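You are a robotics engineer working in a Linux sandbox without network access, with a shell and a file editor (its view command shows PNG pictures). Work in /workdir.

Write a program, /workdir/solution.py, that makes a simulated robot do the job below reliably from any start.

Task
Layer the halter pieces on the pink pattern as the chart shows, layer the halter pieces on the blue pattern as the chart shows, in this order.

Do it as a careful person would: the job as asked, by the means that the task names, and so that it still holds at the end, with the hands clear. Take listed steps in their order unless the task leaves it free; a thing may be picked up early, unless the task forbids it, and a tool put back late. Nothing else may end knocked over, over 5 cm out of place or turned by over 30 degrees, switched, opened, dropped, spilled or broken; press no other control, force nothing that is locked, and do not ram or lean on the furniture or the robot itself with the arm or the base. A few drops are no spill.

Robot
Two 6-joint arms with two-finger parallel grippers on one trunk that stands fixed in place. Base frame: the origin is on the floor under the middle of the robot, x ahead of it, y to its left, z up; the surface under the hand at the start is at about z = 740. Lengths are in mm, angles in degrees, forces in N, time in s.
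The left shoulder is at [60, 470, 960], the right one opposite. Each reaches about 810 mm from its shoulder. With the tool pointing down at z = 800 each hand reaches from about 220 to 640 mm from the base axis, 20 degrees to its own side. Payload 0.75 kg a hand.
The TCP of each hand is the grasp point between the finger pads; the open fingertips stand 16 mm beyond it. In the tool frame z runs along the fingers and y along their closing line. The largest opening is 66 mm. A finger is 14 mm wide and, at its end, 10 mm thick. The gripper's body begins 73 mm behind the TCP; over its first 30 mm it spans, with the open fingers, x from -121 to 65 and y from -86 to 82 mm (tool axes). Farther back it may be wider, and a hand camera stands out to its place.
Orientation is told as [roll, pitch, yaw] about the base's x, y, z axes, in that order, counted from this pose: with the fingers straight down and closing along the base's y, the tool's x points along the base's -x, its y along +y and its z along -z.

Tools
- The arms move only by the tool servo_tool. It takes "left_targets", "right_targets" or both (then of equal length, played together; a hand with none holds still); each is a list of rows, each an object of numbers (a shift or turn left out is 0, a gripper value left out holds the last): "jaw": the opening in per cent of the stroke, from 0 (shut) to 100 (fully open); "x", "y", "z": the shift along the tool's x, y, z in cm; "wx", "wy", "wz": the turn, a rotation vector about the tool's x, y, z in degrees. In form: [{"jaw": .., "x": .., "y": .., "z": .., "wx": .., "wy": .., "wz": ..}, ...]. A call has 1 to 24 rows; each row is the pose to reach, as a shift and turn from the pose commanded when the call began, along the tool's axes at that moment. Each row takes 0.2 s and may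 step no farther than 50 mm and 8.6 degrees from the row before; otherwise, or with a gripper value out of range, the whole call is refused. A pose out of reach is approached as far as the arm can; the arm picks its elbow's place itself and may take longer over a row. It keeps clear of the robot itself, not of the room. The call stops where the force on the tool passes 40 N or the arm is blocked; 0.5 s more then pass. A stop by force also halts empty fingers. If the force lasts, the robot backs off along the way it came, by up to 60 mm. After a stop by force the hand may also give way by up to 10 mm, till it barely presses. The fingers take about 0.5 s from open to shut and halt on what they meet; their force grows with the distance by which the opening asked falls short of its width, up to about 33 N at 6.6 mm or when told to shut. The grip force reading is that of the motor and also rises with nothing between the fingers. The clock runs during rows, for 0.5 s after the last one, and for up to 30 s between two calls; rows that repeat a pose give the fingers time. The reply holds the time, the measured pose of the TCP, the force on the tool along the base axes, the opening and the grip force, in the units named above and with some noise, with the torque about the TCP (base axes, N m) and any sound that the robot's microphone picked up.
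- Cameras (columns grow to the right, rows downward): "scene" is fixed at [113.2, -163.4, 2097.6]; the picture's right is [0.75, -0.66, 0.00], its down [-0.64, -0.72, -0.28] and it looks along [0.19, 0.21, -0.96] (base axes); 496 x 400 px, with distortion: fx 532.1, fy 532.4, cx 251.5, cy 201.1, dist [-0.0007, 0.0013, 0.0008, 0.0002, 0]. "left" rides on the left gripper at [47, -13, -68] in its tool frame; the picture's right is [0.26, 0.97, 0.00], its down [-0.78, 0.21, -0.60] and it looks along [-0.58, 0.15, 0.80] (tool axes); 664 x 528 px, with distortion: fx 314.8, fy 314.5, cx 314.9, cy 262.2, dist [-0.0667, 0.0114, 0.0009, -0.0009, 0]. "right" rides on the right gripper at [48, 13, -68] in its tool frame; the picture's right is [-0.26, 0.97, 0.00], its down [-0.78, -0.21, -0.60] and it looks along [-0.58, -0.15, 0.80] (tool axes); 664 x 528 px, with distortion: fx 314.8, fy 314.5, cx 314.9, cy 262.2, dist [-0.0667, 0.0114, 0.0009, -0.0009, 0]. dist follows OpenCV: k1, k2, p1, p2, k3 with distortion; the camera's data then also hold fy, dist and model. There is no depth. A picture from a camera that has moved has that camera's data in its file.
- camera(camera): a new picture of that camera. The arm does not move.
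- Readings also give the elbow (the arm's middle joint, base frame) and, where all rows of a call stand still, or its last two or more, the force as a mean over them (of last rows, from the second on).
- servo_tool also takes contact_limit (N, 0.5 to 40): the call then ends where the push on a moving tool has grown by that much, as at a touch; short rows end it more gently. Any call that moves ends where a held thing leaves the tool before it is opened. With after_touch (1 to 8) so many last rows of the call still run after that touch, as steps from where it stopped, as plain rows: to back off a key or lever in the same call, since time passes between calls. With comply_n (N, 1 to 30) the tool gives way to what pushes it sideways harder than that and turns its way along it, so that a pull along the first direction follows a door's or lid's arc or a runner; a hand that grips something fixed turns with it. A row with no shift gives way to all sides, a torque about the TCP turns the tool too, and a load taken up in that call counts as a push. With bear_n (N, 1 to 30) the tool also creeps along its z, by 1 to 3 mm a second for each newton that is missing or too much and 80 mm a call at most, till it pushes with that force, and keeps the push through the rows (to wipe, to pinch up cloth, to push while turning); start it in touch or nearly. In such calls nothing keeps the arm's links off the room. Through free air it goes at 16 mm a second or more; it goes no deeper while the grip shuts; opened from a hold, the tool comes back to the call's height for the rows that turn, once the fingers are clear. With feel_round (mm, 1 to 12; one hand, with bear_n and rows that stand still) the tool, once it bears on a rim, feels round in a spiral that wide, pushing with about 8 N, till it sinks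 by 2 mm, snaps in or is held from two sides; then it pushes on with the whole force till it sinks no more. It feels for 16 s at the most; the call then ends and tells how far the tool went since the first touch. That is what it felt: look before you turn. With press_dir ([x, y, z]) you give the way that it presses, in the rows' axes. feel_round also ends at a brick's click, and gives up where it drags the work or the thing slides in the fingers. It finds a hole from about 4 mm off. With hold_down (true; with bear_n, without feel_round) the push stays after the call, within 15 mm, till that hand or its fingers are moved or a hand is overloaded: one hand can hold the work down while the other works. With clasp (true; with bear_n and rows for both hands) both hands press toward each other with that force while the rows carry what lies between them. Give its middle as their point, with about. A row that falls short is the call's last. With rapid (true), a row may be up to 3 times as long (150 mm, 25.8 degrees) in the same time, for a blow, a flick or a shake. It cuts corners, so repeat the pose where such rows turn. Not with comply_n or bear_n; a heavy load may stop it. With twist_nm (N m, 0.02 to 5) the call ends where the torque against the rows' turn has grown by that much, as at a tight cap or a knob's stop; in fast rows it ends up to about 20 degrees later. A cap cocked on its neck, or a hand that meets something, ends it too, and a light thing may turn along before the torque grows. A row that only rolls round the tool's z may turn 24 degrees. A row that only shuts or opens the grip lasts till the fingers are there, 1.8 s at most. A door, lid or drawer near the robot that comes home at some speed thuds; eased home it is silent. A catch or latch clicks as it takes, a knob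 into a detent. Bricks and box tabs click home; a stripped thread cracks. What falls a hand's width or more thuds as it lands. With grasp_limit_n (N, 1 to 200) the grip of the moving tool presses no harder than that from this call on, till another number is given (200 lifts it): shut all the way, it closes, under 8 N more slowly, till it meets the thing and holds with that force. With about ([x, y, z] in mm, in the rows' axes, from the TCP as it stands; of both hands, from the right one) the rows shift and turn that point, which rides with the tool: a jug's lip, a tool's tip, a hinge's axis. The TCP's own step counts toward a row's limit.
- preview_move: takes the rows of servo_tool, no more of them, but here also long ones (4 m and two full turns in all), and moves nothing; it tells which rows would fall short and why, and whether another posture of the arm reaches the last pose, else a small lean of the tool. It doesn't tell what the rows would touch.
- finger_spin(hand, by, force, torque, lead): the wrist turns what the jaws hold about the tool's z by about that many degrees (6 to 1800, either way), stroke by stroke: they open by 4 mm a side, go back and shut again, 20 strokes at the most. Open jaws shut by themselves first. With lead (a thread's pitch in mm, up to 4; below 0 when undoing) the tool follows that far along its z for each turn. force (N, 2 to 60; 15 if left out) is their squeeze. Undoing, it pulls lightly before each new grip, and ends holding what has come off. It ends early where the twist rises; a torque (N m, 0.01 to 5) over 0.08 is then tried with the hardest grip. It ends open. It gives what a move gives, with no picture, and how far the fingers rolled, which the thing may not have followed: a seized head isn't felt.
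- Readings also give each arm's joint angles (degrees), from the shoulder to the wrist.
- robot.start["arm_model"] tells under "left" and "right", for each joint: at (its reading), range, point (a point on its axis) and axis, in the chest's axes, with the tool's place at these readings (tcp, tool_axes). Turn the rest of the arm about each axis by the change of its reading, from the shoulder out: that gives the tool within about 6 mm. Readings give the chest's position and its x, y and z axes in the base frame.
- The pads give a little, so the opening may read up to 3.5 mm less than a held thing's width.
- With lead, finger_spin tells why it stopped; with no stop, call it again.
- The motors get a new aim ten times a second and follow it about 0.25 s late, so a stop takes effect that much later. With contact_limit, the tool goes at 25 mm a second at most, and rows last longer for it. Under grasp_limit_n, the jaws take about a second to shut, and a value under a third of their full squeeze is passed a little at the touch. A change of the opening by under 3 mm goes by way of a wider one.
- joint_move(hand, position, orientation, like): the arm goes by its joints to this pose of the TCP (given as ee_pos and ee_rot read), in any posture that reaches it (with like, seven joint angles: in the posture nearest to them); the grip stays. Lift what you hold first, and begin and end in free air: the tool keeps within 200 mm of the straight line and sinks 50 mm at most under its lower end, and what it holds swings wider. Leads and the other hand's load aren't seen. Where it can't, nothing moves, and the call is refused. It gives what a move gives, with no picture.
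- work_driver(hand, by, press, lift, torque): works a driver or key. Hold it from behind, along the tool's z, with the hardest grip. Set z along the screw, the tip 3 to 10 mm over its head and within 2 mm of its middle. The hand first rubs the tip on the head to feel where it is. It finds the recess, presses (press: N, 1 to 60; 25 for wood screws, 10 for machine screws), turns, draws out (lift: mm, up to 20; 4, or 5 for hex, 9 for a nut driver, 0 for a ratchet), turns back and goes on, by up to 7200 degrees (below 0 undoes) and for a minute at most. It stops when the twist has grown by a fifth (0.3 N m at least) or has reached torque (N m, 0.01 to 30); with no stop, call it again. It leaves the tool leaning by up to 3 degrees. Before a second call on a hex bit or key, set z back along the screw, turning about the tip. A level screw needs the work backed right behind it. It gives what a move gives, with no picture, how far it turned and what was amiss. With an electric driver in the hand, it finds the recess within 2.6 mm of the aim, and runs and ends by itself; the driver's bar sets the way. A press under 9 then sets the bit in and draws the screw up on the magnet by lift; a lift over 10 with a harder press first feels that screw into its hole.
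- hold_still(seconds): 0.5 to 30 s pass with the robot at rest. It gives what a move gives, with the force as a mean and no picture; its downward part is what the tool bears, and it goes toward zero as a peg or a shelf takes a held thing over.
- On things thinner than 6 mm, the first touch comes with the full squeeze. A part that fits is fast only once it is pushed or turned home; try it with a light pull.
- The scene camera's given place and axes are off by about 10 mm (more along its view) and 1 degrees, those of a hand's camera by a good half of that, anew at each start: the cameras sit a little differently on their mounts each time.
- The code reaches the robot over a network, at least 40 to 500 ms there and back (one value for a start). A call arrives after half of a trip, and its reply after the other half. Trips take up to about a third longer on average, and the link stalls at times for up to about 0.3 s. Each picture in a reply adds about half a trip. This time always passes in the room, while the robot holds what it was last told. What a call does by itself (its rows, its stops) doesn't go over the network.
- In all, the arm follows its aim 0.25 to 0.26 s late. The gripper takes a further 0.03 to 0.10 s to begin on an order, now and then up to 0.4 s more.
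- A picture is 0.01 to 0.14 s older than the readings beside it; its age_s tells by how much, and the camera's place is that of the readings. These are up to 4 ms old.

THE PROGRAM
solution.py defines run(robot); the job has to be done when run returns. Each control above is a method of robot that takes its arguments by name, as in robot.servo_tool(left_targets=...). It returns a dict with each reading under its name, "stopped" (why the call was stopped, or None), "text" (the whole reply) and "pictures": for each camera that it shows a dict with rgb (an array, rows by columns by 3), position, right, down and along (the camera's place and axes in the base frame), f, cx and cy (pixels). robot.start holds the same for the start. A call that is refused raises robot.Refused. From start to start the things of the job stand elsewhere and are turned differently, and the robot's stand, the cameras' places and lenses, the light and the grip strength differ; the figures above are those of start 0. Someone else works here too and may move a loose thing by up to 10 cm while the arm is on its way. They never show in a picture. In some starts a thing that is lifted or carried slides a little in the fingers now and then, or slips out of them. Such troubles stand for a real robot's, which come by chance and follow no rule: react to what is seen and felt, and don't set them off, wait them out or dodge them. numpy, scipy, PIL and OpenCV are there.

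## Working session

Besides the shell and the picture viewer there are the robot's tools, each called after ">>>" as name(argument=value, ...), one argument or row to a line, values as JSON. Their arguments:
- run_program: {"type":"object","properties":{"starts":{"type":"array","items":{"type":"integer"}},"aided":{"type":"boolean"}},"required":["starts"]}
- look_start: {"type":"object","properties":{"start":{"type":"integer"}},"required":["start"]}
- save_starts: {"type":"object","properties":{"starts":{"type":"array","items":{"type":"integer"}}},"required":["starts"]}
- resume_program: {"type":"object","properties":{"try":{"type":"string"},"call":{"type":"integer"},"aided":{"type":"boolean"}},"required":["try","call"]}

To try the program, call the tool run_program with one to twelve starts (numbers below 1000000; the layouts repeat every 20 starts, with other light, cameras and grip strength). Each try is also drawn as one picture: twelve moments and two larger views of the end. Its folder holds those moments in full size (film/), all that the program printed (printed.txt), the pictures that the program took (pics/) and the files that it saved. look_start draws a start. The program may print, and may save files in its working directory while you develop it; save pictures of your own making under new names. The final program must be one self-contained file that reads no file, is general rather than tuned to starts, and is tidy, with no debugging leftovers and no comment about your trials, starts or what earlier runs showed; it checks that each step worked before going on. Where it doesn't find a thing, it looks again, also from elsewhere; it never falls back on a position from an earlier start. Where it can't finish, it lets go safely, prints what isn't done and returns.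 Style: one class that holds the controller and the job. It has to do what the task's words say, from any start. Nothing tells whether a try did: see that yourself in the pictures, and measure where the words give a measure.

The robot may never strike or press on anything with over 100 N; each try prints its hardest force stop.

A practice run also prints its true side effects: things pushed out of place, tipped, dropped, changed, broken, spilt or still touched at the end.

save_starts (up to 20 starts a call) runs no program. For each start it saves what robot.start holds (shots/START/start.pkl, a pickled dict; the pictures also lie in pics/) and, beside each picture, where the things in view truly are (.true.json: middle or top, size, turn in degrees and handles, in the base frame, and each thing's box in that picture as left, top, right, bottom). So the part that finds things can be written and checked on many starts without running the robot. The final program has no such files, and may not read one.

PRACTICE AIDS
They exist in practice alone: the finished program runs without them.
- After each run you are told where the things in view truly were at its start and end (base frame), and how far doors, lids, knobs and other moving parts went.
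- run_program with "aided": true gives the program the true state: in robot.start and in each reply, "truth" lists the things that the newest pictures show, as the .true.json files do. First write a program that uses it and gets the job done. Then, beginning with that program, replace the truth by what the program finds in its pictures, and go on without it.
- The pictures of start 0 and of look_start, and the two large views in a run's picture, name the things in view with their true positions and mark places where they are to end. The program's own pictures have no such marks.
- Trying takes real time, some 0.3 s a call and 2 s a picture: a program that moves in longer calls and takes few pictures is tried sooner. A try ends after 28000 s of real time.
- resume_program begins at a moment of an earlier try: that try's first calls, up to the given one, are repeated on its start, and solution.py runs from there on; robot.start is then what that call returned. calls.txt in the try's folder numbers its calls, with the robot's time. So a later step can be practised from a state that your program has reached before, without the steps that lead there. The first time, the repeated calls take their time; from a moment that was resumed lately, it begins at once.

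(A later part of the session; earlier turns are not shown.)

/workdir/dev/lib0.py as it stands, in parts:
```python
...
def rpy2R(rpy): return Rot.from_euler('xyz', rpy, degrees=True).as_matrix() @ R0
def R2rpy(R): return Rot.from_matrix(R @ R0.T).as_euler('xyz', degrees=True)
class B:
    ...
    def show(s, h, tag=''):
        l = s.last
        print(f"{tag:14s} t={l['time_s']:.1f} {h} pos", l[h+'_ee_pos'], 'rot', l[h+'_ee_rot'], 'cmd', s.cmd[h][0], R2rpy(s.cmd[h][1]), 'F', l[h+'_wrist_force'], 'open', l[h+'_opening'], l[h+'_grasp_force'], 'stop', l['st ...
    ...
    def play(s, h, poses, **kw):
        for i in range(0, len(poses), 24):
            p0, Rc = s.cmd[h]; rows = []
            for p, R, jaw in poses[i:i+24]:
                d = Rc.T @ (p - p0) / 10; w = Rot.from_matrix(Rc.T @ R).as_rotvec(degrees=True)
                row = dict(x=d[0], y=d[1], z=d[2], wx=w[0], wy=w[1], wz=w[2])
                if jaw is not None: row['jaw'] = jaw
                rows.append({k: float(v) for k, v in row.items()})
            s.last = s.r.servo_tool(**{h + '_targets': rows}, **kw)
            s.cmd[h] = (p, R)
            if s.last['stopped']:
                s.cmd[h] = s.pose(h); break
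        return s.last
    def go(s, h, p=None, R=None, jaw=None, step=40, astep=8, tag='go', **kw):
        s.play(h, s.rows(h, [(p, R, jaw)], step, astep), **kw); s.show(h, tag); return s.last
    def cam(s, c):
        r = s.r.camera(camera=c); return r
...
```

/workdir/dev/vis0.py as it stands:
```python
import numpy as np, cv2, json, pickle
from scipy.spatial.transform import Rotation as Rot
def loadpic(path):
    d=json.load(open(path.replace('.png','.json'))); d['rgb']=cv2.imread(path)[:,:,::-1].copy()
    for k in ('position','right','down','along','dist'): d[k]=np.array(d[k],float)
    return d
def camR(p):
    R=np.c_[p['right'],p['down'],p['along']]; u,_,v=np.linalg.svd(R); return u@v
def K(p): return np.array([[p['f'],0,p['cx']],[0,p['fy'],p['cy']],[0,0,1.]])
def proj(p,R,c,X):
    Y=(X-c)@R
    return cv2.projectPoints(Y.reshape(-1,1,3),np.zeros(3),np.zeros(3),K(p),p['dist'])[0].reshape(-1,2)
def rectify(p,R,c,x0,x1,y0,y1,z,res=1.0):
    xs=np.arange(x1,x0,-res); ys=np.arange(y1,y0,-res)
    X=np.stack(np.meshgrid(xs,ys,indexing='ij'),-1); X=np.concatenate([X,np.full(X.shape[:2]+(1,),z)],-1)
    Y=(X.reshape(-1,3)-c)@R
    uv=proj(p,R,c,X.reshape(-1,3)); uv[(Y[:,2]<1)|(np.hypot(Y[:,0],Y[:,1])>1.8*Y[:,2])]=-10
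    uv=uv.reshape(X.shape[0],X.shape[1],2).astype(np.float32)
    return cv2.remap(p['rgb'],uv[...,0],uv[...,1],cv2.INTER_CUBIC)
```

View /workdir/tmp/a.png

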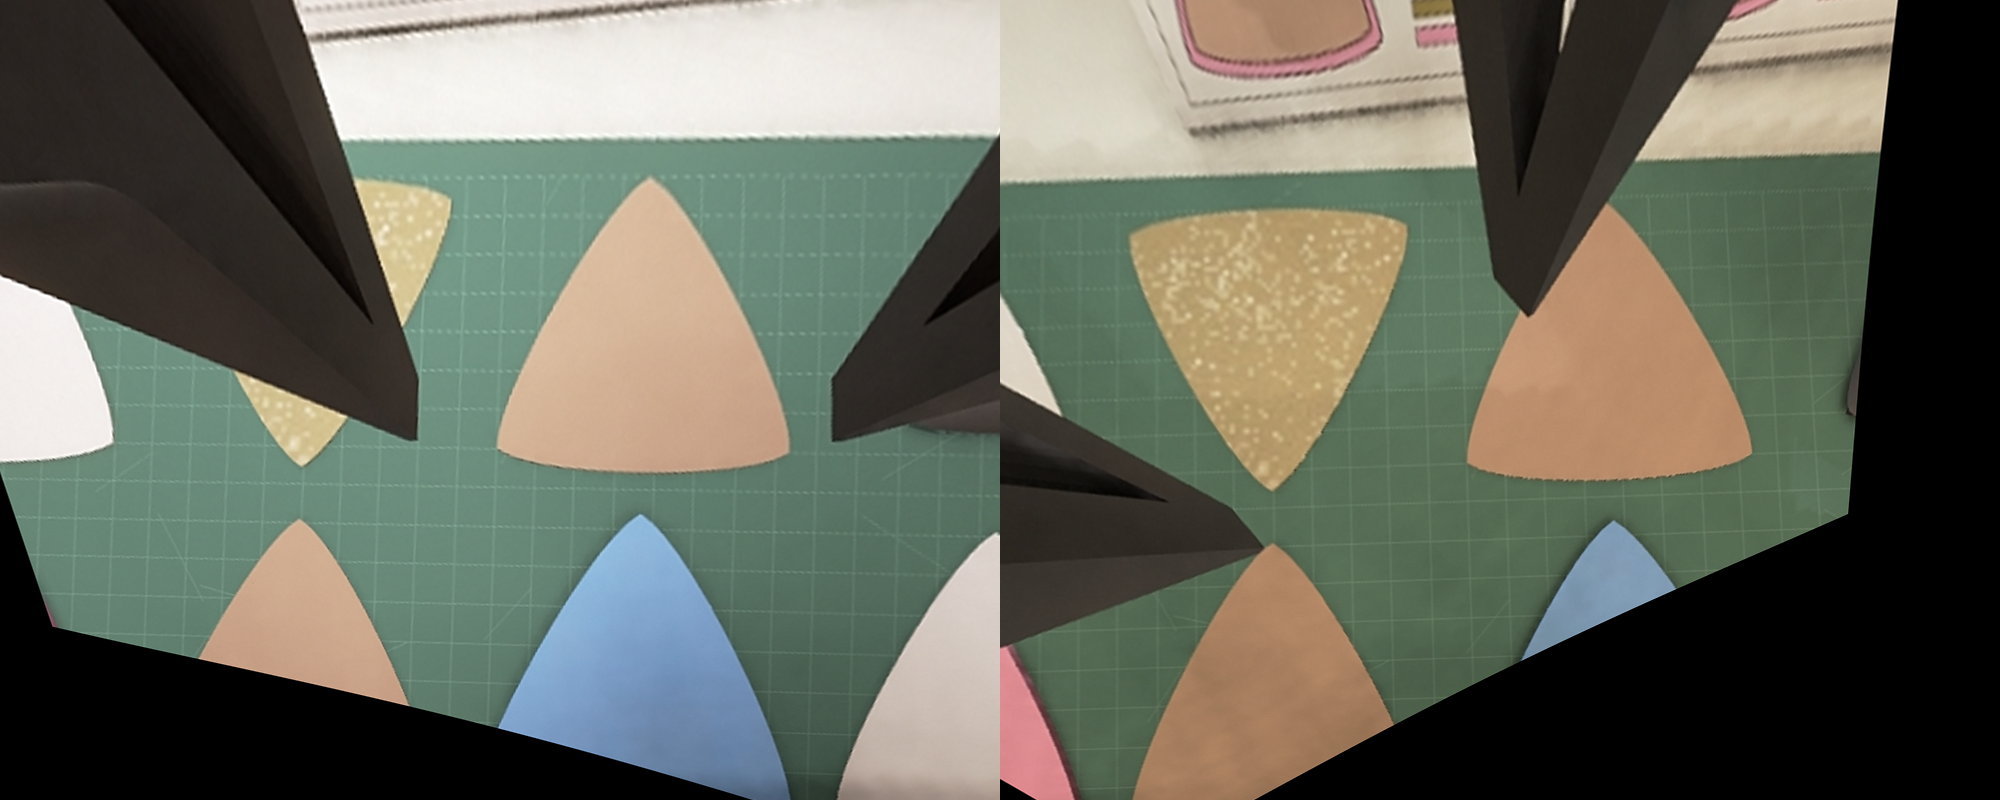

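```bash
cd /workdir; cat >> dev/vis0.py <<'EOF'
def rays(p,uv):
    n=cv2.undistortPointsIter(np.asarray(uv,np.float64).reshape(-1,1,2),K(p),p['dist'],None,None,(3,20,1e-9)).reshape(-1,2)
    return np.c_[n,np.ones(len(n))]
def green(rgb):
    s=cv2.GaussianBlur(rgb.astype(np.float32),(0,0),1.5)+4
    r,g,b=s[...,0],s[...,1],s[...,2]
    return (g>1.06*r)&(g>0.98*b)&(g>35)
def ridges(p):
    rgb=p['rgb']; m=cv2.erode(green(rgb).astype(np.uint8),np.ones((7,7),np.uint8))>0
    L=np.log(rgb.astype(np.float32).sum(2)+30)
    G=cv2.GaussianBlur(L,(0,0),1.2)
    gx=cv2.Sobel(G,-1,1,0,ksize=3)/8; gy=cv2.Sobel(G,-1,0,1,ksize=3)/8
    xx=cv2.Sobel(G,-1,2,0,ksize=3)/4; yy=cv2.Sobel(G,-1,0,2,ksize=3)/4; xy=cv2.Sobel(G,-1,1,1,ksize=3)/4
    a=(yy-xx)/2; b=-xy; q=np.hypot(a,b); lam=q-(xx+yy)/2
    th=0.5*np.arctan2(b,a); nx,ny=np.cos(th),np.sin(th)
    t=(gx*nx+gy*ny)/np.maximum(lam,1e-6)
    w=np.maximum(lam,0)*m*(xx+yy<0)
    A=cv2.GaussianBlur(a*w,(0,0),2.5); Bb=cv2.GaussianBlur(b*w,(0,0),2.5); Q=cv2.GaussianBlur(q*w,(0,0),2.5)
    coh=np.hypot(A,Bb)/(Q+1e-12); TH=0.5*np.arctan2(Bb,A)
    ok=m&(np.abs(t)<0.6)&(xx+yy<0)&(coh>0.7)&(lam>0.002)
    v,u=np.nonzero(ok); s=lam[ok]*coh[ok]
    k=np.argsort(-s)[:5000]; v,u=v[k],u[k]
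    uv=np.c_[u+t[v,u]*nx[v,u],v+t[v,u]*ny[v,u]]; d=np.c_[-np.sin(TH[v,u]),np.cos(TH[v,u])]
    return uv,d,s[k]
def gridfit(p,R,c,z=749,pitch=(20,20),free=False):
    uv,d,s=ridges(p)
    r=rays(p,uv); n=np.cross(r,rays(p,uv+d)); n/=np.linalg.norm(n,axis=1)[:,None]
    ru=r/np.linalg.norm(r,axis=1)[:,None]
    w0=np.minimum(s,np.percentile(s,70)); w0/=w0.mean()
    for sig in (8,6,4,3,2,2):
        N=n@R.T; D=ru@R.T
        sc=1/np.sqrt(np.maximum(1-D[:,:2]**2,0.05)); E=N[:,:2]*sc
        ax=np.argmin(np.abs(E),1); i=np.arange(len(ax)); e=E[i,ax]
        J=np.cross(N,np.eye(3)[ax])*sc[i,ax][:,None]
        w=w0/(1+(e/np.radians(sig))**2)**2
        dw=-np.linalg.solve((J.T*w)@J+np.eye(3)*1,(J.T*w)@e)
        R=Rot.from_rotvec(dw).as_matrix()@R
    keep=(np.abs(e)<np.radians(8))&(D[:,2]<-0.35); r=r[keep]; ax=1-ax[keep]; w0=w0[keep]; i=np.arange(len(ax))
    pitch=np.array(pitch,float)
    D=r@R.T; T=(D[:,:2]/-D[:,2:])[i,ax]/pitch[ax]
    hs=(c[2]-z)+np.arange(-25,25,0.5)
    Z=np.exp(2j*np.pi*np.outer(hs,T))*w0
    S=np.c_[Z[:,ax==0].sum(1),Z[:,ax==1].sum(1)]; k=np.argmax(np.abs(S).sum(1))
    h=hs[k]; off=np.angle(S[k])/(2*np.pi)*pitch; q0=np.abs(S[k]).sum()/w0.sum()
    for sig in (4,3,2,1.5,1,0.7,0.7,0.7):
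        D=r@R.T; P=D*(h/-D[:,2:]); x=P[i,ax]-off[ax]; m=np.round(x/pitch[ax]); e=x-m*pitch[ax]
        g=np.eye(3)[ax].copy(); g[:,2]=P[i,ax]/h
        mmpx=np.linalg.norm((g@R)[:,:2],axis=1)*(h/-D[:,2])/p['f']
        J=np.c_[np.cross(P,g),P[i,ax]/h,-1.0*(ax==0),-1.0*(ax==1),-m*(ax==0)]/mmpx[:,None]; e=e/mmpx
        w=w0/(1+(e/sig)**2)**2
        dw=-np.linalg.solve((J.T*w)@J+np.diag([1,1,1,1e-3,1e-3,1e-3,1e-3 if free else 1e12]),(J.T*w)@e)
        R=Rot.from_rotvec(dw[:3]).as_matrix()@R; h+=dw[3]; off+=dw[4:6]; pitch[0]+=dw[6]
    return dict(R=R,h=h,off=off,pitch=pitch,q0=q0,inl=np.mean(np.abs(e)<1),n=len(e),rms=np.median(np.abs(e)),uv=uv[keep],e=e,ax=ax)
EOF
cat > tmp/t.py <<'EOF'
import sys; sys.path.insert(0,'dev')
from vis0 import *
import time,glob
np.set_printoptions(precision=2,suppress=True,linewidth=150)
fs=[f'shots/{i}/pics/000_{h}.png' for i in range(20) for h in ('left','right')]+sorted(glob.glob('runs/003_start2/pics/*t.png'))
for f in fs:
    p=loadpic(f); t=time.time(); g=gridfit(p,camR(p),p['position'],pitch=(19.6,20),free=True)
    print(f[-26:],Rot.from_matrix(g['R']@camR(p).T).as_rotvec(degrees=True),'dh %.1f'%(g['h']+749-p['position'][2]),g['pitch'],'q %.2f inl %.2f n %d rms %.2f t %.2f'%(g['q0'],g['inl'],g['n'],g['rms'],time.time()-t))
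EOF
python3 tmp/t.py
```

```text
shots/0/pics/000_left.png [-0.77 -1.43 -0.54] dh -10.0 [19.97 20.  ] q 0.72 inl 0.97 n 3356 rms 0.18 t 0.18
shots/0/pics/000_right.png [-2.95 -1.7   0.94] dh -5.3 [19.95 20.  ] q 0.68 inl 0.87 n 3612 rms 0.20 t 0.17
shots/1/pics/000_left.png [0.4  1.85 1.24] dh -1.6 [20. 20.] q 0.67 inl 0.91 n 2265 rms 0.20 t 0.15
shots/1/pics/000_right.png [ 0.14  1.99 -1.39] dh 1.4 [19.93 20.  ] q 0.67 inl 0.92 n 4225 rms 0.19 t 0.19
shots/2/pics/000_left.png [-1.01  0.4  -1.14] dh -2.4 [19.95 20.  ] q 0.62 inl 0.91 n 3235 rms 0.22 t 0.16
shots/2/pics/000_right.png [ 0.05 -2.57 -1.44] dh 2.5 [19.93 20.  ] q 0.64 inl 0.98 n 4511 rms 0.19 t 0.19
shots/3/pics/000_left.png [-0.2   0.94 -2.63] dh 5.6 [19.96 20.  ] q 0.57 inl 0.91 n 3896 rms 0.19 t 0.17
shots/3/pics/000_right.png [0.22 1.08 2.48] dh 4.0 [19.95 20.  ] q 0.74 inl 0.94 n 3031 rms 0.20 t 0.16
shots/4/pics/000_left.png [-2.35  2.28 -0.73] dh 11.7 [19.95 20.  ] q 0.54 inl 0.91 n 3615 rms 0.18 t 0.16
shots/4/pics/000_right.png [-0.77 -2.4   3.77] dh 4.8 [19.95 20.  ] q 0.68 inl 0.95 n 3652 rms 0.19 t 0.17
shots/5/pics/000_left.png [-2.76  0.67 -0.17] dh -5.7 [20. 20.] q 0.72 inl 0.91 n 2496 rms 0.18 t 0.15
shots/5/pics/000_right.png [-0.08 -1.31  1.83] dh -0.4 [19.96 20.  ] q 0.72 inl 0.94 n 3185 rms 0.18 t 0.16
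shots/6/pics/000_left.png [-1.4   2.09  2.18] dh 5.0 [19.93 20.  ] q 0.58 inl 0.92 n 3564 rms 0.20 t 0.17
shots/6/pics/000_right.png [0.66 0.38 0.86] dh -3.4 [19.95 20.  ] q 0.61 inl 0.87 n 2142 rms 0.24 t 0.14
shots/7/pics/000_left.png [-2.02  0.5  -1.91] dh 2.3 [19.95 20.  ] q 0.80 inl 0.95 n 3426 rms 0.20 t 0.16
shots/7/pics/000_right.png [ 2.14 -0.59  1.81] dh 2.8 [19.94 20.  ] q 0.63 inl 0.99 n 4552 rms 0.18 t 0.18
shots/8/pics/000_left.png [ 0.01 -1.12 -2.54] dh -2.8 [19.97 20.  ] q 0.72 inl 0.92 n 3996 rms 0.19 t 0.17
shots/8/pics/000_right.png [ 4.    0.47 -3.67] dh 8.9 [19.95 20.  ] q 0.57 inl 0.92 n 3158 rms 0.18 t 0.16
shots/9/pics/000_left.png [ 1.7  -1.24 -2.36] dh -5.5 [19.96 20.  ] q 0.65 inl 0.94 n 4165 rms 0.19 t 0.16
shots/9/pics/000_right.png [0.86 1.41 1.05] dh 8.9 [19.93 20.  ] q 0.62 inl 0.90 n 3078 rms 0.19 t 0.16
shots/10/pics/000_left.png [-2.56  2.49  3.68] dh 10.1 [19.96 20.  ] q 0.61 inl 0.95 n 3885 rms 0.18 t 0.16
hots/10/pics/000_right.png [1.02 2.27 1.33] dh 3.4 [19.95 20.  ] q 0.62 inl 0.93 n 3351 rms 0.18 t 0.16
shots/11/pics/000_left.png [-2.78  1.77  2.78] dh 12.4 [19.98 20.  ] q 0.55 inl 0.85 n 2237 rms 0.22 t 0.15
hots/11/pics/000_right.png [-6.49 -1.6   3.27] dh 15.6 [20.29 20.  ] q 0.49 inl 0.58 n 2610 rms 0.67 t 0.15
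shots/12/pics/000_left.png [-2.71  3.78  1.25] dh 6.5 [19.95 20.  ] q 0.67 inl 0.95 n 3227 rms 0.16 t 0.16
hots/12/pics/000_right.png [0.04 1.65 0.48] dh 2.2 [19.95 20.  ] q 0.73 inl 0.94 n 3598 rms 0.17 t 0.16
shots/13/pics/000_left.png [-0.19 -3.39 -0.27] dh -0.7 [19.96 20.  ] q 0.73 inl 0.97 n 4322 rms 0.19 t 0.17
hots/13/pics/000_right.png [-10.23   0.44   4.62] dh -5.0 [19.35 20.  ] q 0.43 inl 0.37 n 3610 rms 1.51 t 0.17
shots/14/pics/000_left.png [-1.26 -2.13  1.23] dh 4.3 [19.97 20.  ] q 0.51 inl 0.94 n 2597 rms 0.16 t 0.15
hots/14/pics/000_right.png [1.3  0.29 0.45] dh -8.4 [19.95 20.  ] q 0.71 inl 0.92 n 3343 rms 0.19 t 0.16
shots/15/pics/000_left.png [-1.41  1.43  2.93] dh 5.8 [19.95 20.  ] q 0.51 inl 0.93 n 3745 rms 0.19 t 0.17
hots/15/pics/000_right.png [-7.5   2.14  4.96] dh -1.0 [19.28 20.  ] q 0.42 inl 0.33 n 2791 rms 2.02 t 0.15
shots/16/pics/000_left.png [0.53 2.49 2.03] dh -10.6 [19.94 20.  ] q 0.65 inl 0.94 n 3843 rms 0.17 t 0.17
hots/16/pics/000_right.png [-1.25 -1.11  1.8 ] dh 3.7 [19.93 20.  ] q 0.76 inl 0.97 n 3846 rms 0.17 t 0.17
shots/17/pics/000_left.png [ 0.19 -0.36  0.25] dh 4.3 [19.95 20.  ] q 0.77 inl 0.93 n 3843 rms 0.19 t 0.18
hots/17/pics/000_right.png [5.91 0.83 1.77] dh 5.3 [19.93 20.  ] q 0.80 inl 0.96 n 4238 rms 0.19 t 0.18
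shots/18/pics/000_left.png [ 0.44  1.79 -1.22] dh -0.8 [19.96 20.  ] q 0.70 inl 0.91 n 3539 rms 0.20 t 0.16
hots/18/pics/000_right.png [-3.71 -2.87  3.43] dh 2.6 [19.95 20.  ] q 0.68 inl 0.91 n 3472 rms 0.20 t 0.17
shots/19/pics/000_left.png [ 3.02 -0.31  1.12] dh -3.2 [19.94 20.  ] q 0.65 inl 0.88 n 4058 rms 0.20 t 0.18
hots/19/pics/000_right.png [-1.1   1.09 -0.96] dh 5.6 [19.92 20.  ] q 0.69 inl 0.93 n 3901 rms 0.18 t 0.18
3_start2/pics/000_left.png [-1.01  0.4  -1.14] dh -2.4 [19.95 20.  ] q 0.62 inl 0.91 n 3235 rms 0.22 t 0.15
_start2/pics/000_right.png [ 0.05 -2.57 -1.44] dh 2.5 [19.93 20.  ] q 0.64 inl 0.98 n 4511 rms 0.19 t 0.18
_start2/pics/003_right.png [ 0.14 -2.34 -1.88] dh 3.0 [19.96 20.  ] q 0.64 inl 0.99 n 4594 rms 0.21 t 0.19
3_start2/pics/004_left.png [-1.33  0.16 -0.59] dh -1.8 [19.94 20.  ] q 0.83 inl 0.82 n 4259 rms 0.28 t 0.18
3_start2/pics/007_left.png [-1.17  0.19 -0.31] dh -1.0 [19.93 20.  ] q 0.91 inl 0.75 n 3315 rms 0.38 t 0.16
_start2/pics/008_right.png [ 0.13 -2.37 -1.87] dh 3.2 [19.96 20.  ] q 0.65 inl 0.99 n 4653 rms 0.21 t 0.18
3_start2/pics/010_left.png [-1.14  0.19 -0.27] dh -1.4 [19.92 20.  ] q 0.89 inl 0.79 n 2167 rms 0.35 t 0.14
_start2/pics/011_right.png [ 0.14 -2.4  -1.87] dh 3.2 [19.96 20.  ] q 0.65 inl 0.99 n 4618 rms 0.22 t 0.17
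3_start2/pics/014_left.png [-1.08  0.04 -0.26] dh -1.5 [19.95 20.  ] q 0.87 inl 0.79 n 3099 rms 0.39 t 0.14
_start2/pics/015_right.png [ 0.08 -2.43 -1.8 ] dh 2.9 [19.96 20.  ] q 0.67 inl 0.99 n 4588 rms 0.21 t 0.19
3_start2/pics/017_left.png [-1.2   0.19 -0.28] dh -1.4 [19.92 20.  ] q 0.92 inl 0.81 n 3884 rms 0.39 t 0.16
_start2/pics/018_right.png [ 0.08 -2.4  -1.8 ] dh 2.9 [19.95 20.  ] q 0.66 inl 0.99 n 4639 rms 0.21 t 0.18
3_start2/pics/020_left.png [-1.31  0.16 -0.46] dh -1.9 [19.93 20.  ] q 0.88 inl 0.98 n 4721 rms 0.27 t 0.19
_start2/pics/021_right.png [ 0.08 -2.41 -1.8 ] dh 2.9 [19.96 20.  ] q 0.67 inl 0.99 n 4655 rms 0.22 t 0.19
3_start2/pics/024_left.png [-1.27  0.19 -0.33] dh -1.2 [19.96 20.  ] q 0.87 inl 0.82 n 4292 rms 0.36 t 0.18
_start2/pics/025_right.png [ 0.1  -2.42 -1.8 ] dh 2.7 [19.96 20.  ] q 0.66 inl 0.99 n 4659 rms 0.22 t 0.19
3_start2/pics/028_left.png [-1.26  0.17 -0.44] dh -1.6 [19.93 20.  ] q 0.91 inl 0.98 n 4621 rms 0.30 t 0.19
_start2/pics/029_right.png [ 0.1  -2.39 -1.8 ] dh 2.8 [19.95 20.  ] q 0.66 inl 0.99 n 4665 rms 0.22 t 0.19
```

```bash
cd /workdir; cat > tmp/t.py <<'EOF'
import sys; sys.path.insert(0,'dev')
from vis0 import *
from scipy import ndimage as ndi
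np.set_printoptions(precision=1,suppress=True,linewidth=170)
def outline(f,cen,z):
    p=loadpic(f); g=gridfit(p,camR(p),p['position'],pitch=(19.95,20))
    c=p['position'].copy(); c[2]=749+g['h']
    res=0.25
    im=rectify(p,g['R'],c,cen[0]-110,cen[0]+130,cen[1]-110,cen[1]+110,z,res).astype(np.float32)
    c0=np.array([130/res,110/res]); ref=np.median(im[int(c0[0])-40:int(c0[0])+40,int(c0[1])-40:int(c0[1])+40].reshape(-1,3),0)
    pts=[]
    for a in np.radians(np.arange(0,360,1.0)):
        t=np.arange(10,108,0.1)/res; q=c0[:,None]+np.array([[-np.cos(a)],[-np.sin(a)]])*t
        v=np.stack([ndi.map_coordinates(im[...,k],q,order=1,mode='nearest') for k in range(3)],1)
        gm=(v[:,1]>1.03*v[:,0])&(v[:,1]>0.95*v[:,2]); k=np.argmax(gm)
        gr=np.linalg.norm(ndi.gaussian_filter1d(v,4,axis=0,order=1),axis=1); lo=max(k-30,0); k=lo+np.argmax(gr[lo:k+30])
        pts.append([np.cos(a)*t[k]*res,np.sin(a)*t[k]*res])
    return np.array(pts),im
outs=[]
for f,cen,z in [('shots/7/pics/000_right.png',(471,-53),751),('shots/2/pics/000_right.png',(471,-53),751),('runs/003_start2/pics/004_left.png',(471,293),751),('shots/17/pics/000_left.png',(471,143),751),('shots/6/pics/000_right.png',(312,-203),753),('shots/14/pics/000_left.png',(312,143),753),('shots/1/pics/000_left.png',(312,143),753),('shots/5/pics/000_left.png',(312,143),753)]:
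    P,im=outline(f,cen,z); lo,hi=P.min(0),P.max(0); print(f,hi-lo,(lo+hi)/2)
    P=P-(lo+hi)/2
    ys=[0,10,20,30,40,50,60,65,70,72]
    for sg in (1,-1):
        Q=P[(P[:,1]*sg>-1)]; Q=Q*[1,sg]; kc=np.argmax(Q[:,1]); xc=Q[kc,0]
        up=Q[Q[:,0]>=xc]; dn=Q[Q[:,0]<=xc]; up=up[np.argsort(up[:,1])]; dn=dn[np.argsort(dn[:,1])]
        print('   corner',Q[kc],'side',np.interp(ys,up[:,1],up[:,0]),'base',np.interp(ys,dn[:,1],dn[:,0]))
    outs.append(cv2.resize(im.clip(0,255).astype(np.uint8),None,fx=.5,fy=.5,interpolation=cv2.INTER_AREA))
cv2.imwrite('tmp/a.png',np.vstack([np.hstack(outs[:4]),np.hstack(outs[4:])])[:,:,::-1])
EOF
python3 tmp/t.py
```

```text
shots/7/pics/000_right.png [149.2 145.5] [22.  -3.5]
   corner [-62.   72.7] side [ 74.6  65.9  52.4  37.6  19.9   1.2 -20.3 -32.3 -46.1 -54.9] base [-74.5 -74.2 -73.8 -72.9 -72.4 -70.9 -68.5 -67.1 -64.7 -63.4]
   corner [-59.1  72.7] side [ 74.5  66.6  54.   38.8  21.4   2.8 -18.5 -31.2 -45.3 -52.9] base [-74.5 -74.3 -74.1 -73.1 -72.1 -70.9 -68.6 -67.1 -64.8 -63.8]
shots/2/pics/000_right.png [149.9 145.7] [22.3 -5. ]
   corner [-59.9  72.8] side [ 74.9  66.6  53.   38.7  20.9   2.6 -19.  -31.4 -46.3 -54.2] base [-74.7 -74.2 -73.8 -73.4 -72.1 -70.8 -68.9 -67.3 -64.6 -63.2]
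   corner [-62.   72.8] side [ 74.9  66.5  53.5  38.5  21.6   2.1 -19.2 -32.  -46.7 -55. ] base [-74.7 -74.  -73.6 -73.  -72.1 -70.5 -69.  -66.7 -64.9 -63.6]
runs/003_start2/pics/004_left.png [149.1 145.3] [15.8 -2.8]
   corner [-62.9  72.6] side [ 74.4  66.2  53.4  38.2  21.    2.1 -19.3 -31.7 -46.5 -55.1] base [-74.4 -74.3 -74.  -73.3 -72.2 -70.8 -68.6 -67.  -64.8 -63.6]
   corner [-62.9  72.6] side [ 74.6  66.3  53.7  38.3  21.1   2.2 -19.5 -31.8 -46.2 -55.4] base [-74.4 -74.3 -74.  -73.3 -72.3 -70.7 -68.6 -67.1 -64.8 -63.5]
shots/17/pics/000_left.png [149.8 166.7] [ 13.7 -13.6]
   corner [-62.6  83.3] side [ 66.5  74.7  67.2  54.1  39.1  22.6   3.4  -6.9 -17.9 -22.5] base [-74.7 -74.8 -74.7 -74.4 -73.6 -72.8 -71.2 -70.2 -69.1 -68.6]
   corner [-12.1  83.3] side [ 66.5  53.3  38.5  21.1   1.8  -9.5  -9.5  -9.4  -9.6 -10.4] base [-74.7 -74.2 -73.6 -72.7 -71.  -62.  -46.6 -24.  -22.5 -21.9]
shots/6/pics/000_right.png [159.5 155.6] [ 0.8 -3.6]
   corner [-65.3  77.8] side [ 79.4  71.5  59.   44.1  27.1   9.2 -10.7 -23.3 -34.3 -41.3] base [-79.7 -79.4 -79.3 -78.4 -77.8 -76.2 -74.6 -73.4 -71.3 -70.6]
   corner [-66.8  77.8] side [ 79.4  71.6  59.2  44.5  27.    8.9 -10.6 -21.8 -35.  -40.3] base [-79.7 -79.2 -79.  -78.6 -77.9 -76.3 -74.4 -73.2 -71.8 -71. ]
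shots/14/pics/000_left.png [159.4 155.7] [1.6 4.2]
   corner [-65.7  77.9] side [ 79.7  71.5  59.6  44.1  27.9   9.4 -11.  -22.1 -34.6 -40.6] base [-79.6 -79.5 -79.2 -78.6 -77.8 -76.3 -74.5 -73.  -71.6 -70.8]
   corner [-63.4  77.9] side [ 79.7  71.6  59.4  44.6  27.9   9.2 -11.3 -22.2 -34.9 -41.1] base [-79.6 -79.6 -79.1 -78.6 -77.5 -76.2 -74.2 -73.2 -71.1 -70.4]
shots/1/pics/000_left.png [159.9 155.1] [-7.3 -3.4]
   corner [-61.8  77.6] side [ 79.8  71.2  58.7  44.3  27.2   8.9 -10.9 -22.4 -34.6 -40. ] base [-79.9 -79.8 -79.3 -78.6 -78.1 -76.5 -74.6 -73.1 -71.8 -70.9]
   corner [-58.2  77.6] side [ 79.8  72.5  60.   44.9  28.5  10.6  -9.4 -20.8 -32.9 -38.3] base [-79.9 -79.6 -79.5 -78.9 -77.9 -76.7 -74.9 -73.4 -67.4 -65. ]
shots/5/pics/000_left.png [159.7 155.5] [-0.4 -1.6]
   corner [-65.8  77.8] side [ 79.8  71.5  59.2  43.9  27.5   9.3 -10.8 -22.2 -34.7 -39.7] base [-79.8 -79.8 -79.3 -78.8 -77.9 -76.5 -74.3 -73.3 -71.7 -70.9]
   corner [-66.2  77.8] side [ 79.8  71.6  58.8  44.3  27.7   9.5 -11.1 -22.2 -35.4 -39.9] base [-79.8 -79.8 -79.5 -78.8 -77.9 -76.5 -74.6 -73.3 -71.7 -70.9]
```

View /workdir/tmp/a.png

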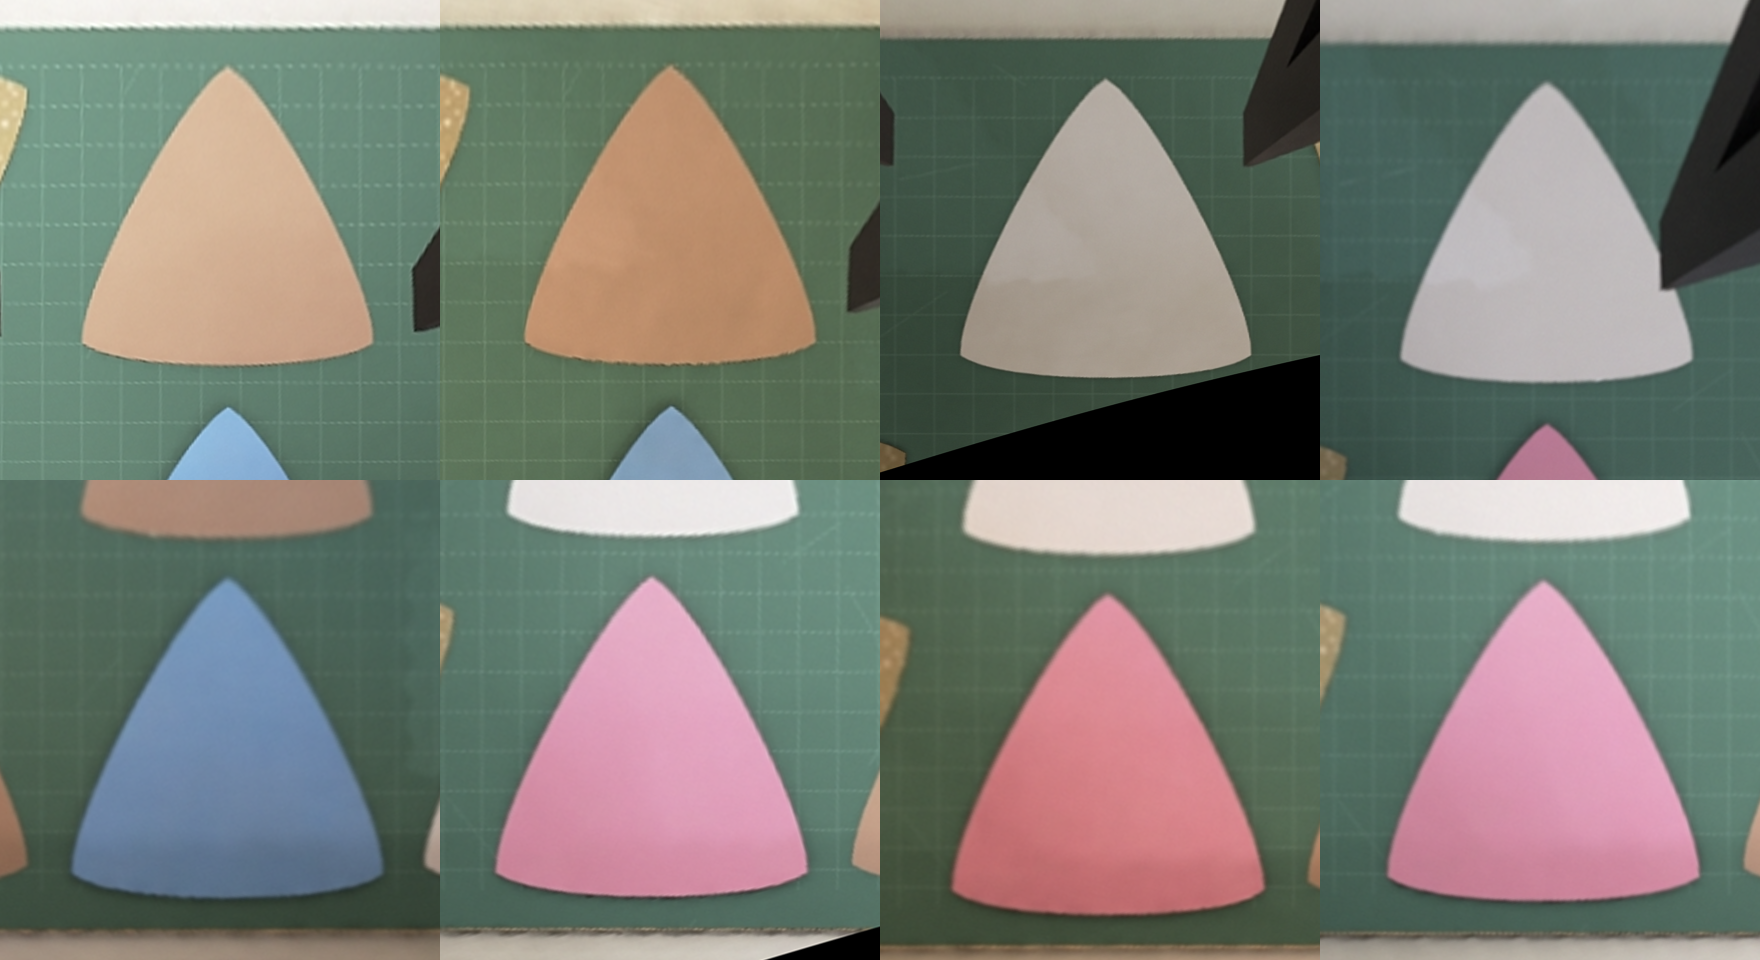

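```bash
cd /workdir; cat > tmp/t.py <<'EOF'
import sys; sys.path.insert(0,'dev')
from vis0 import *
np.set_printoptions(precision=2,suppress=True,linewidth=170)
R0=np.diag([-1.,1,-1])
acc={}
for h in ('left','right'):
    A=[];C=[]
    for i in range(20):
        d=pickle.load(open(f'shots/{i}/start.pkl','rb')); p=d['pictures'][h]
        Rt=Rot.from_euler('xyz',d[h+'_ee_rot'],degrees=True).as_matrix()@R0
        A.append(Rt.T@camR(p)); C.append(Rt.T@(p['position']-d[h+'_ee_pos']))
    print(h,np.mean(C,0),np.std(C,0)); print(np.round(np.mean(A,0),4).tolist(),np.std(A,0).max())
    acc[h]=(np.mean(A,0),np.mean(C,0))
    ims=np.array([cv2.imread(f'shots/{i}/pics/000_{h}.png').max(2) for i in range(20)])
    m=(ims<75).mean(0)
    im=cv2.cvtColor((255-m*255).astype(np.uint8),cv2.COLOR_GRAY2BGR)
    for sy in (-1,1):
      for X in ([0,33,16],[7,33,16],[-7,33,16],[7,43,16],[7,33,0],[-7,33,0]):
        u=proj(p,*acc[h],np.array([X],float)*[1,sy,1])[0]; cv2.circle(im,tuple(np.round(u).astype(int)),1,(0,0,255),-1)
    acc[h+'im']=cv2.resize(im[120:380,120:520],None,fx=2.4,fy=2.4,interpolation=cv2.INTER_CUBIC)
a=np.hstack([acc['leftim'],acc['rightim']])
b=np.hstack([cv2.resize((cv2.imread(f)[120:380,120:520]/255.)**0.5*255,None,fx=2.4,fy=2.4,interpolation=cv2.INTER_CUBIC) for f in ('runs/003_start2/pics/007_left.png','shots/7/pics/000_right.png')]).clip(0,255).astype(np.uint8)
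cv2.imwrite('tmp/a.png',np.vstack([a,b]))
EOF
python3 tmp/t.py
```

```text
left [ 47.54 -12.64 -68.03] [0.41 0.29 0.18]
[[0.2562, -0.7758, -0.5766], [0.9666, 0.2056, 0.1529], [-0.0001, -0.5965, 0.8026]] 0.0009619311777929669
right [ 47.67  12.64 -66.78] [0.49 0.55 0.16]
[[-0.2558, -0.7757, -0.577], [0.9667, -0.2053, -0.1526], [-0.0001, -0.5968, 0.8024]] 0.0012073023308356433
```

View /workdir/tmp/a.png

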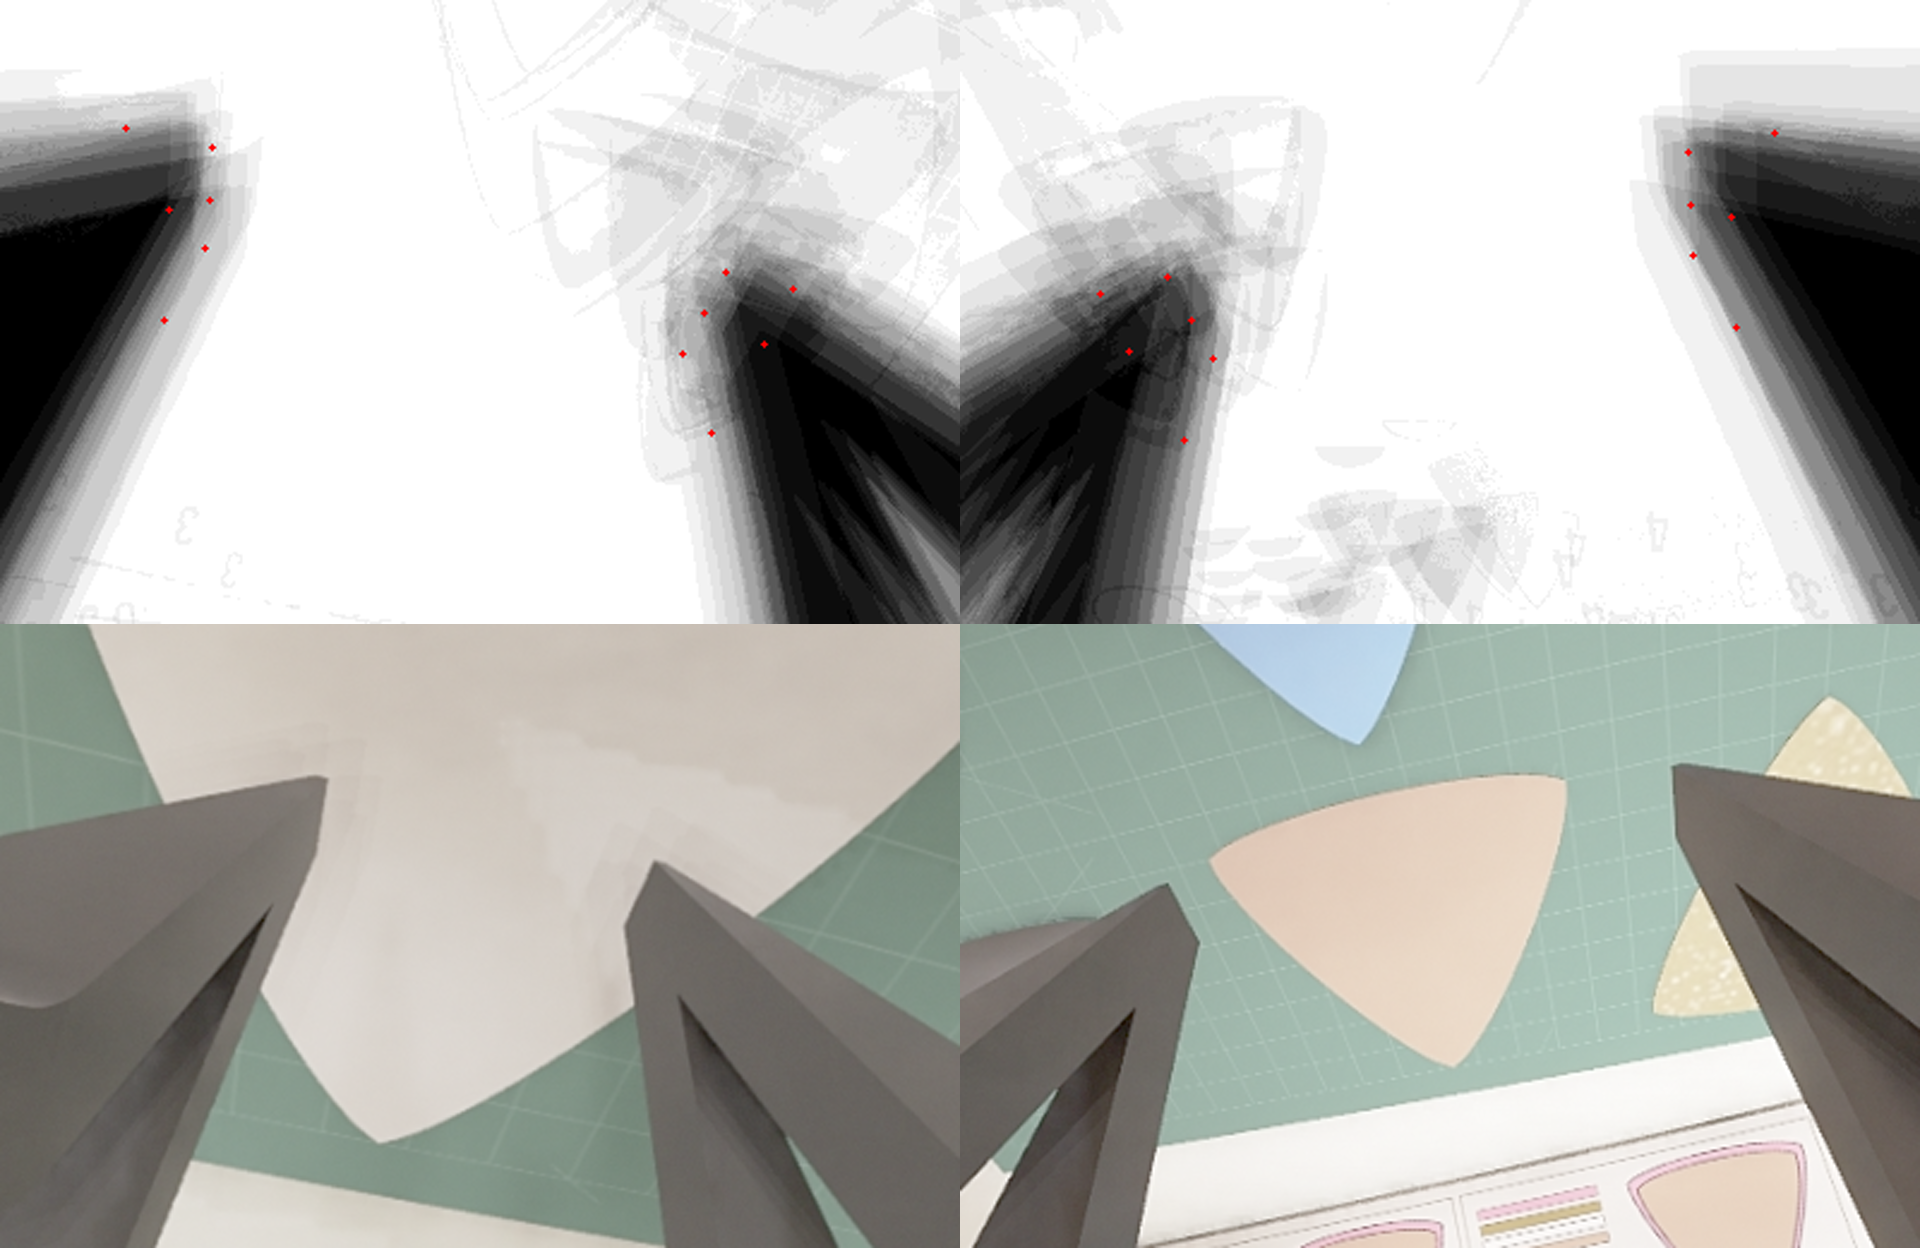

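```bash
cd /workdir/dev; cat > e2.py <<'EOF'
def run(robot):
    b = B(robot); log=[]
    def prev(h,p,R):
        p0,Rc=b.cmd[h]; d=Rc.T@(np.array(p)-p0)/10; w=Rot.from_matrix(Rc.T@R).as_rotvec(degrees=True)
        r=robot.preview_move(**{h+'_targets':[dict(x=float(d[0]),y=float(d[1]),z=float(d[2]),wx=float(w[0]),wy=float(w[1]),wz=float(w[2]))]})
        print('PREV',h,p,R2rpy(R),r['text'].replace('\n',' | ')[:400], [k for k in r.keys()])
    for x in (240,200,180,160):
        for yaw in (0,-60,90):
            prev('left',[x,250,766],rpy2R([0,0,yaw]))
    prev('left',[600,-100,766],rpy2R([0,0,0]))
    def rec(h,pic):
        e=dict(h=h,cmd=b.cmd[h],read={k:v for k,v in b.last.items() if k not in('pictures','truth')})
        if pic: r=b.cam(h); e['pic']=r['pictures'][h]; e['read2']={k:v for k,v in r.items() if k not in('pictures','truth')}
        log.append(e)
    b.go('right',[300,-470,1000],rpy2R([0,0,0]))
    h='left'
    for p,rpy in [([350,330,900],[0,0,0]),([330,260,800],[0,0,30]),([430,250,820],[0,0,-60]),([430,100,800],[0,0,40]),([300,60,900],[0,0,40]),([300,60,790],[0,0,-30]),
                  ([300,-80,800],[-20,-5,30]),([450,-20,800],[-25,-20,0]),([420,150,950],[0,0,-90]),([330,350,800],[0,0,-90]),([260,250,800],[0,0,30]),([330,200,790],[0,20,0])]:
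        b.go(h,p,rpy2R(rpy)); rec(h,True)
    b.go(h,[330,200,830],rpy2R([0,0,0])); rec(h,False)
    for d in [[0,0,-5]]*4+[[0,0,5]]*6+[[3,0,0]]*5+[[-3,0,0]]*5+[[0,3,0]]*5+[[0,-3,0]]*5:
        b.go(h,b.cmd[h][0]+d); rec(h,False)
    rec(h,True)
    for k in range(3):
        b.last=robot.hold_still(seconds=1.5); b.show(h,'hold')
    b.go(h,[300,470,1000],rpy2R([0,0,0]))
    h='right'
    for p,rpy in [([350,-250,900],[0,0,0]),([330,-260,800],[0,0,-30]),([430,-200,820],[0,0,60]),([400,-50,800],[0,0,-40]),([300,-60,900],[0,0,-40]),([300,-60,790],[0,0,30]),
                  ([300,80,800],[20,-5,-30]),([450,20,800],[25,-20,0]),([420,-150,950],[0,0,90]),([260,-250,800],[0,0,-30])]:
        b.go(h,p,rpy2R(rpy)); rec(h,True)
    b.go(h,[330,-200,950],rpy2R([0,0,0]))
    pickle.dump(dict(log=log,start={k:v for k,v in robot.start.items()}),open('log.pkl','wb'))
EOF
cat lib0.py e2.py > ../solution.py
```

```text
(no output)
```

>>> run_program(
  starts=[16],
  aided=true,
)

```text
start 16: the program ran to its end; ended at 126 s after 95 calls; force stops 0; side effects: none; picture: runs/004_start16/film.png
truly, at the start (base frame, mm): gold piece middle [280.0, 366.0, 750.0]; gold piece middle [455.0, 20.0, 750.0]; mesh piece middle [421.0, 193.0, 750.0]; mesh piece middle [244.0, -326.0, 750.0]; lining piece middle [245.0, 20.0, 750.0]; lining piece middle [421.0, -153.0, 750.0]; triangle cup middle [426.0, 366.0, 763.0]; triangle cup middle [426.0, -326.0, 763.0]; pink pattern middle [262.0, 193.0, 751.0], turned -90.0 degrees; blue pattern middle [262.0, -153.0, 751.0], turned -90.0 degrees; green work board middle [350.0, 20.0, 744.0], turned -90.0 degrees; black thumb nut middle [665.0, -180.0, 1175.0], turned -90.0 degrees; black thumb nut middle [665.0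, -240.0, 1175.0], turned -90.0 degrees; winder bed middle [710.0, 20.0, 1200.0], turned -90.0 degrees; long green board middle [730.0, 20.0, 1174.0], turned -90.0 degrees; stop latch middle [725.0, -304.0, 1173.0], turned -90.0 degrees
truly, at the end (base frame, mm): gold piece middle [280.0, 366.0, 750.0]; gold piece middle [455.0, 20.0, 750.0]; mesh piece middle [421.0, 193.0, 750.0]; mesh piece middle [244.0, -326.0, 750.0]; lining piece middle [245.0, 20.0, 750.0]; lining piece middle [421.0, -153.0, 750.0]; triangle cup middle [426.0, 366.0, 763.0]; triangle cup middle [426.0, -326.0, 763.0]; pink pattern middle [262.0, 193.0, 751.0], turned -90.0 degrees; blue pattern middle [262.0, -153.0, 751.0], turned -90.0 degrees; green work board middle [350.0, 20.0, 744.0], turned -90.0 degrees; chart middle [721.0, -176.0, 873.0], turned -91.0 degrees; black thumb nut middle [665.0, -180.0, 1175.0], turned -90.0 degrees; black thumb nut middle [665.0, -240.0, 1175.0], turned -90.0 degrees
one pics []
hold           t=83.3 left pos [330.1, 200.4, 840.9] rot [-0.2, -0.1, -0.1] cmd [330. 200. 840.] [ 0.  0. -0.] F [-5.2, 5.7, 0.9] open 65.8 0.0 stop None pics []
hold           t=85.7 left pos [330.2, 200.1, 841.1] rot [-0.2, -0.1, -0.1] cmd [330. 200. 840.] [ 0.  0. -0.] F [-4.0, 5.2, 0.7] open 65.8 0.0 stop None pics []
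hold           t=88.1 left pos [330.5, 199.9, 841.4] rot [-0.2, -0.1, -0.1] cmd [330. 200. 840.] [ 0.  0. -0.] F [-2.8, 3.6, 1.6] open 65.8 0.1 stop None pics []
go             t=90.6 left pos [299.3, 466.1, 990.7] rot [-0.6, 1.1, -0.1] cmd [ 300.  470. 1000.] [0. 0. 0.] F [2.5, 0.3, -7.9] open 65.8 0.0 stop None pics []
go             t=92.9 right pos [345.9, -252.3, 902.8] rot [0.2, 0.1, -0.2] cmd [ 350. -250.  900.] [0. 0. 0.] F [-9.4, -7.8, -1.0] open 65.7 0.1 stop None pics []
go             t=95.2 right pos [333.7, -257.8, 808.7] rot [1.1, -0.1, -30.0] cmd [ 330. -260.  800.] [  0.   0. -30.] F [4.3, 1.5, 6.4] open 65.7 0.2 stop None pics []
go             t=99.2 right pos [427.8, -199.1, 824.0] rot [0.4, -0.3, 59.9] cmd [ 430. -200.  820.] [ 0.  0. 60.] F [-12.0, -8.5, 1.3] open 65.7 0.1 stop None pics []
go             t=103.3 right pos [399.4, -51.5, 802.2] rot [0.2, 0.0, -39.7] cmd [400. -50. 800.] [  0.   0. -40.] F [-13.9, -19.2, 2.2] open 65.7 0.2 stop None pics []
go             t=105.6 right pos [300.9, -57.9, 890.0] rot [-0.8, -0.2, -39.9] cmd [300. -60. 900.] [  0.   0. -40.] F [9.6, 15.1, -2.2] open 65.7 0.0 stop None pics []
go             t=109.0 right pos [301.4, -56.9, 798.1] rot [0.3, -0.9, 29.4] cmd [300. -60. 790.] [ 0.  0. 30.] F [2.8, 4.3, 4.7] open 65.7 0.0 stop None pics []
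go             t=112.2 right pos [301.1, 76.8, 802.8] rot [19.8, -5.2, -30.1] cmd [300.  80. 800.] [ 20.  -5. -30.] F [-7.5, -19.7, 2.8] open 65.7 0.0 stop None pics []
go             t=114.7 right pos [449.0, 22.7, 800.8] rot [24.6, -19.7, 0.2] cmd [450.  20. 800.] [ 25. -20.  -0.] F [-8.9, -12.8, 3.2] open 65.7 0.0 stop None pics []
go             t=118.6 right pos [418.0, -149.4, 935.5] rot [1.4, 0.9, 89.6] cmd [ 420. -150.  950.] [ 0.  0. 90.] F [4.1, 5.1, -5.1] open 65.7 0.2 stop None pics []
go             t=123.1 right pos [261.2, -249.1, 799.4] rot [-0.5, 0.3, -29.9] cmd [ 260. -250.  800.] [  0.   0. -30.] F [8.3, 7.4, -3.8] open 65.7 0.1 stop None pics []
go             t=125.6 right pos [324.0, -200.1, 944.5] rot [-0.4, 0.5, -0.1] cmd [ 330. -200.  950.] [0. 0. 0.] F [-6.3, -5.5, -6.2] open 65.7 0.0 stop None pics []
```

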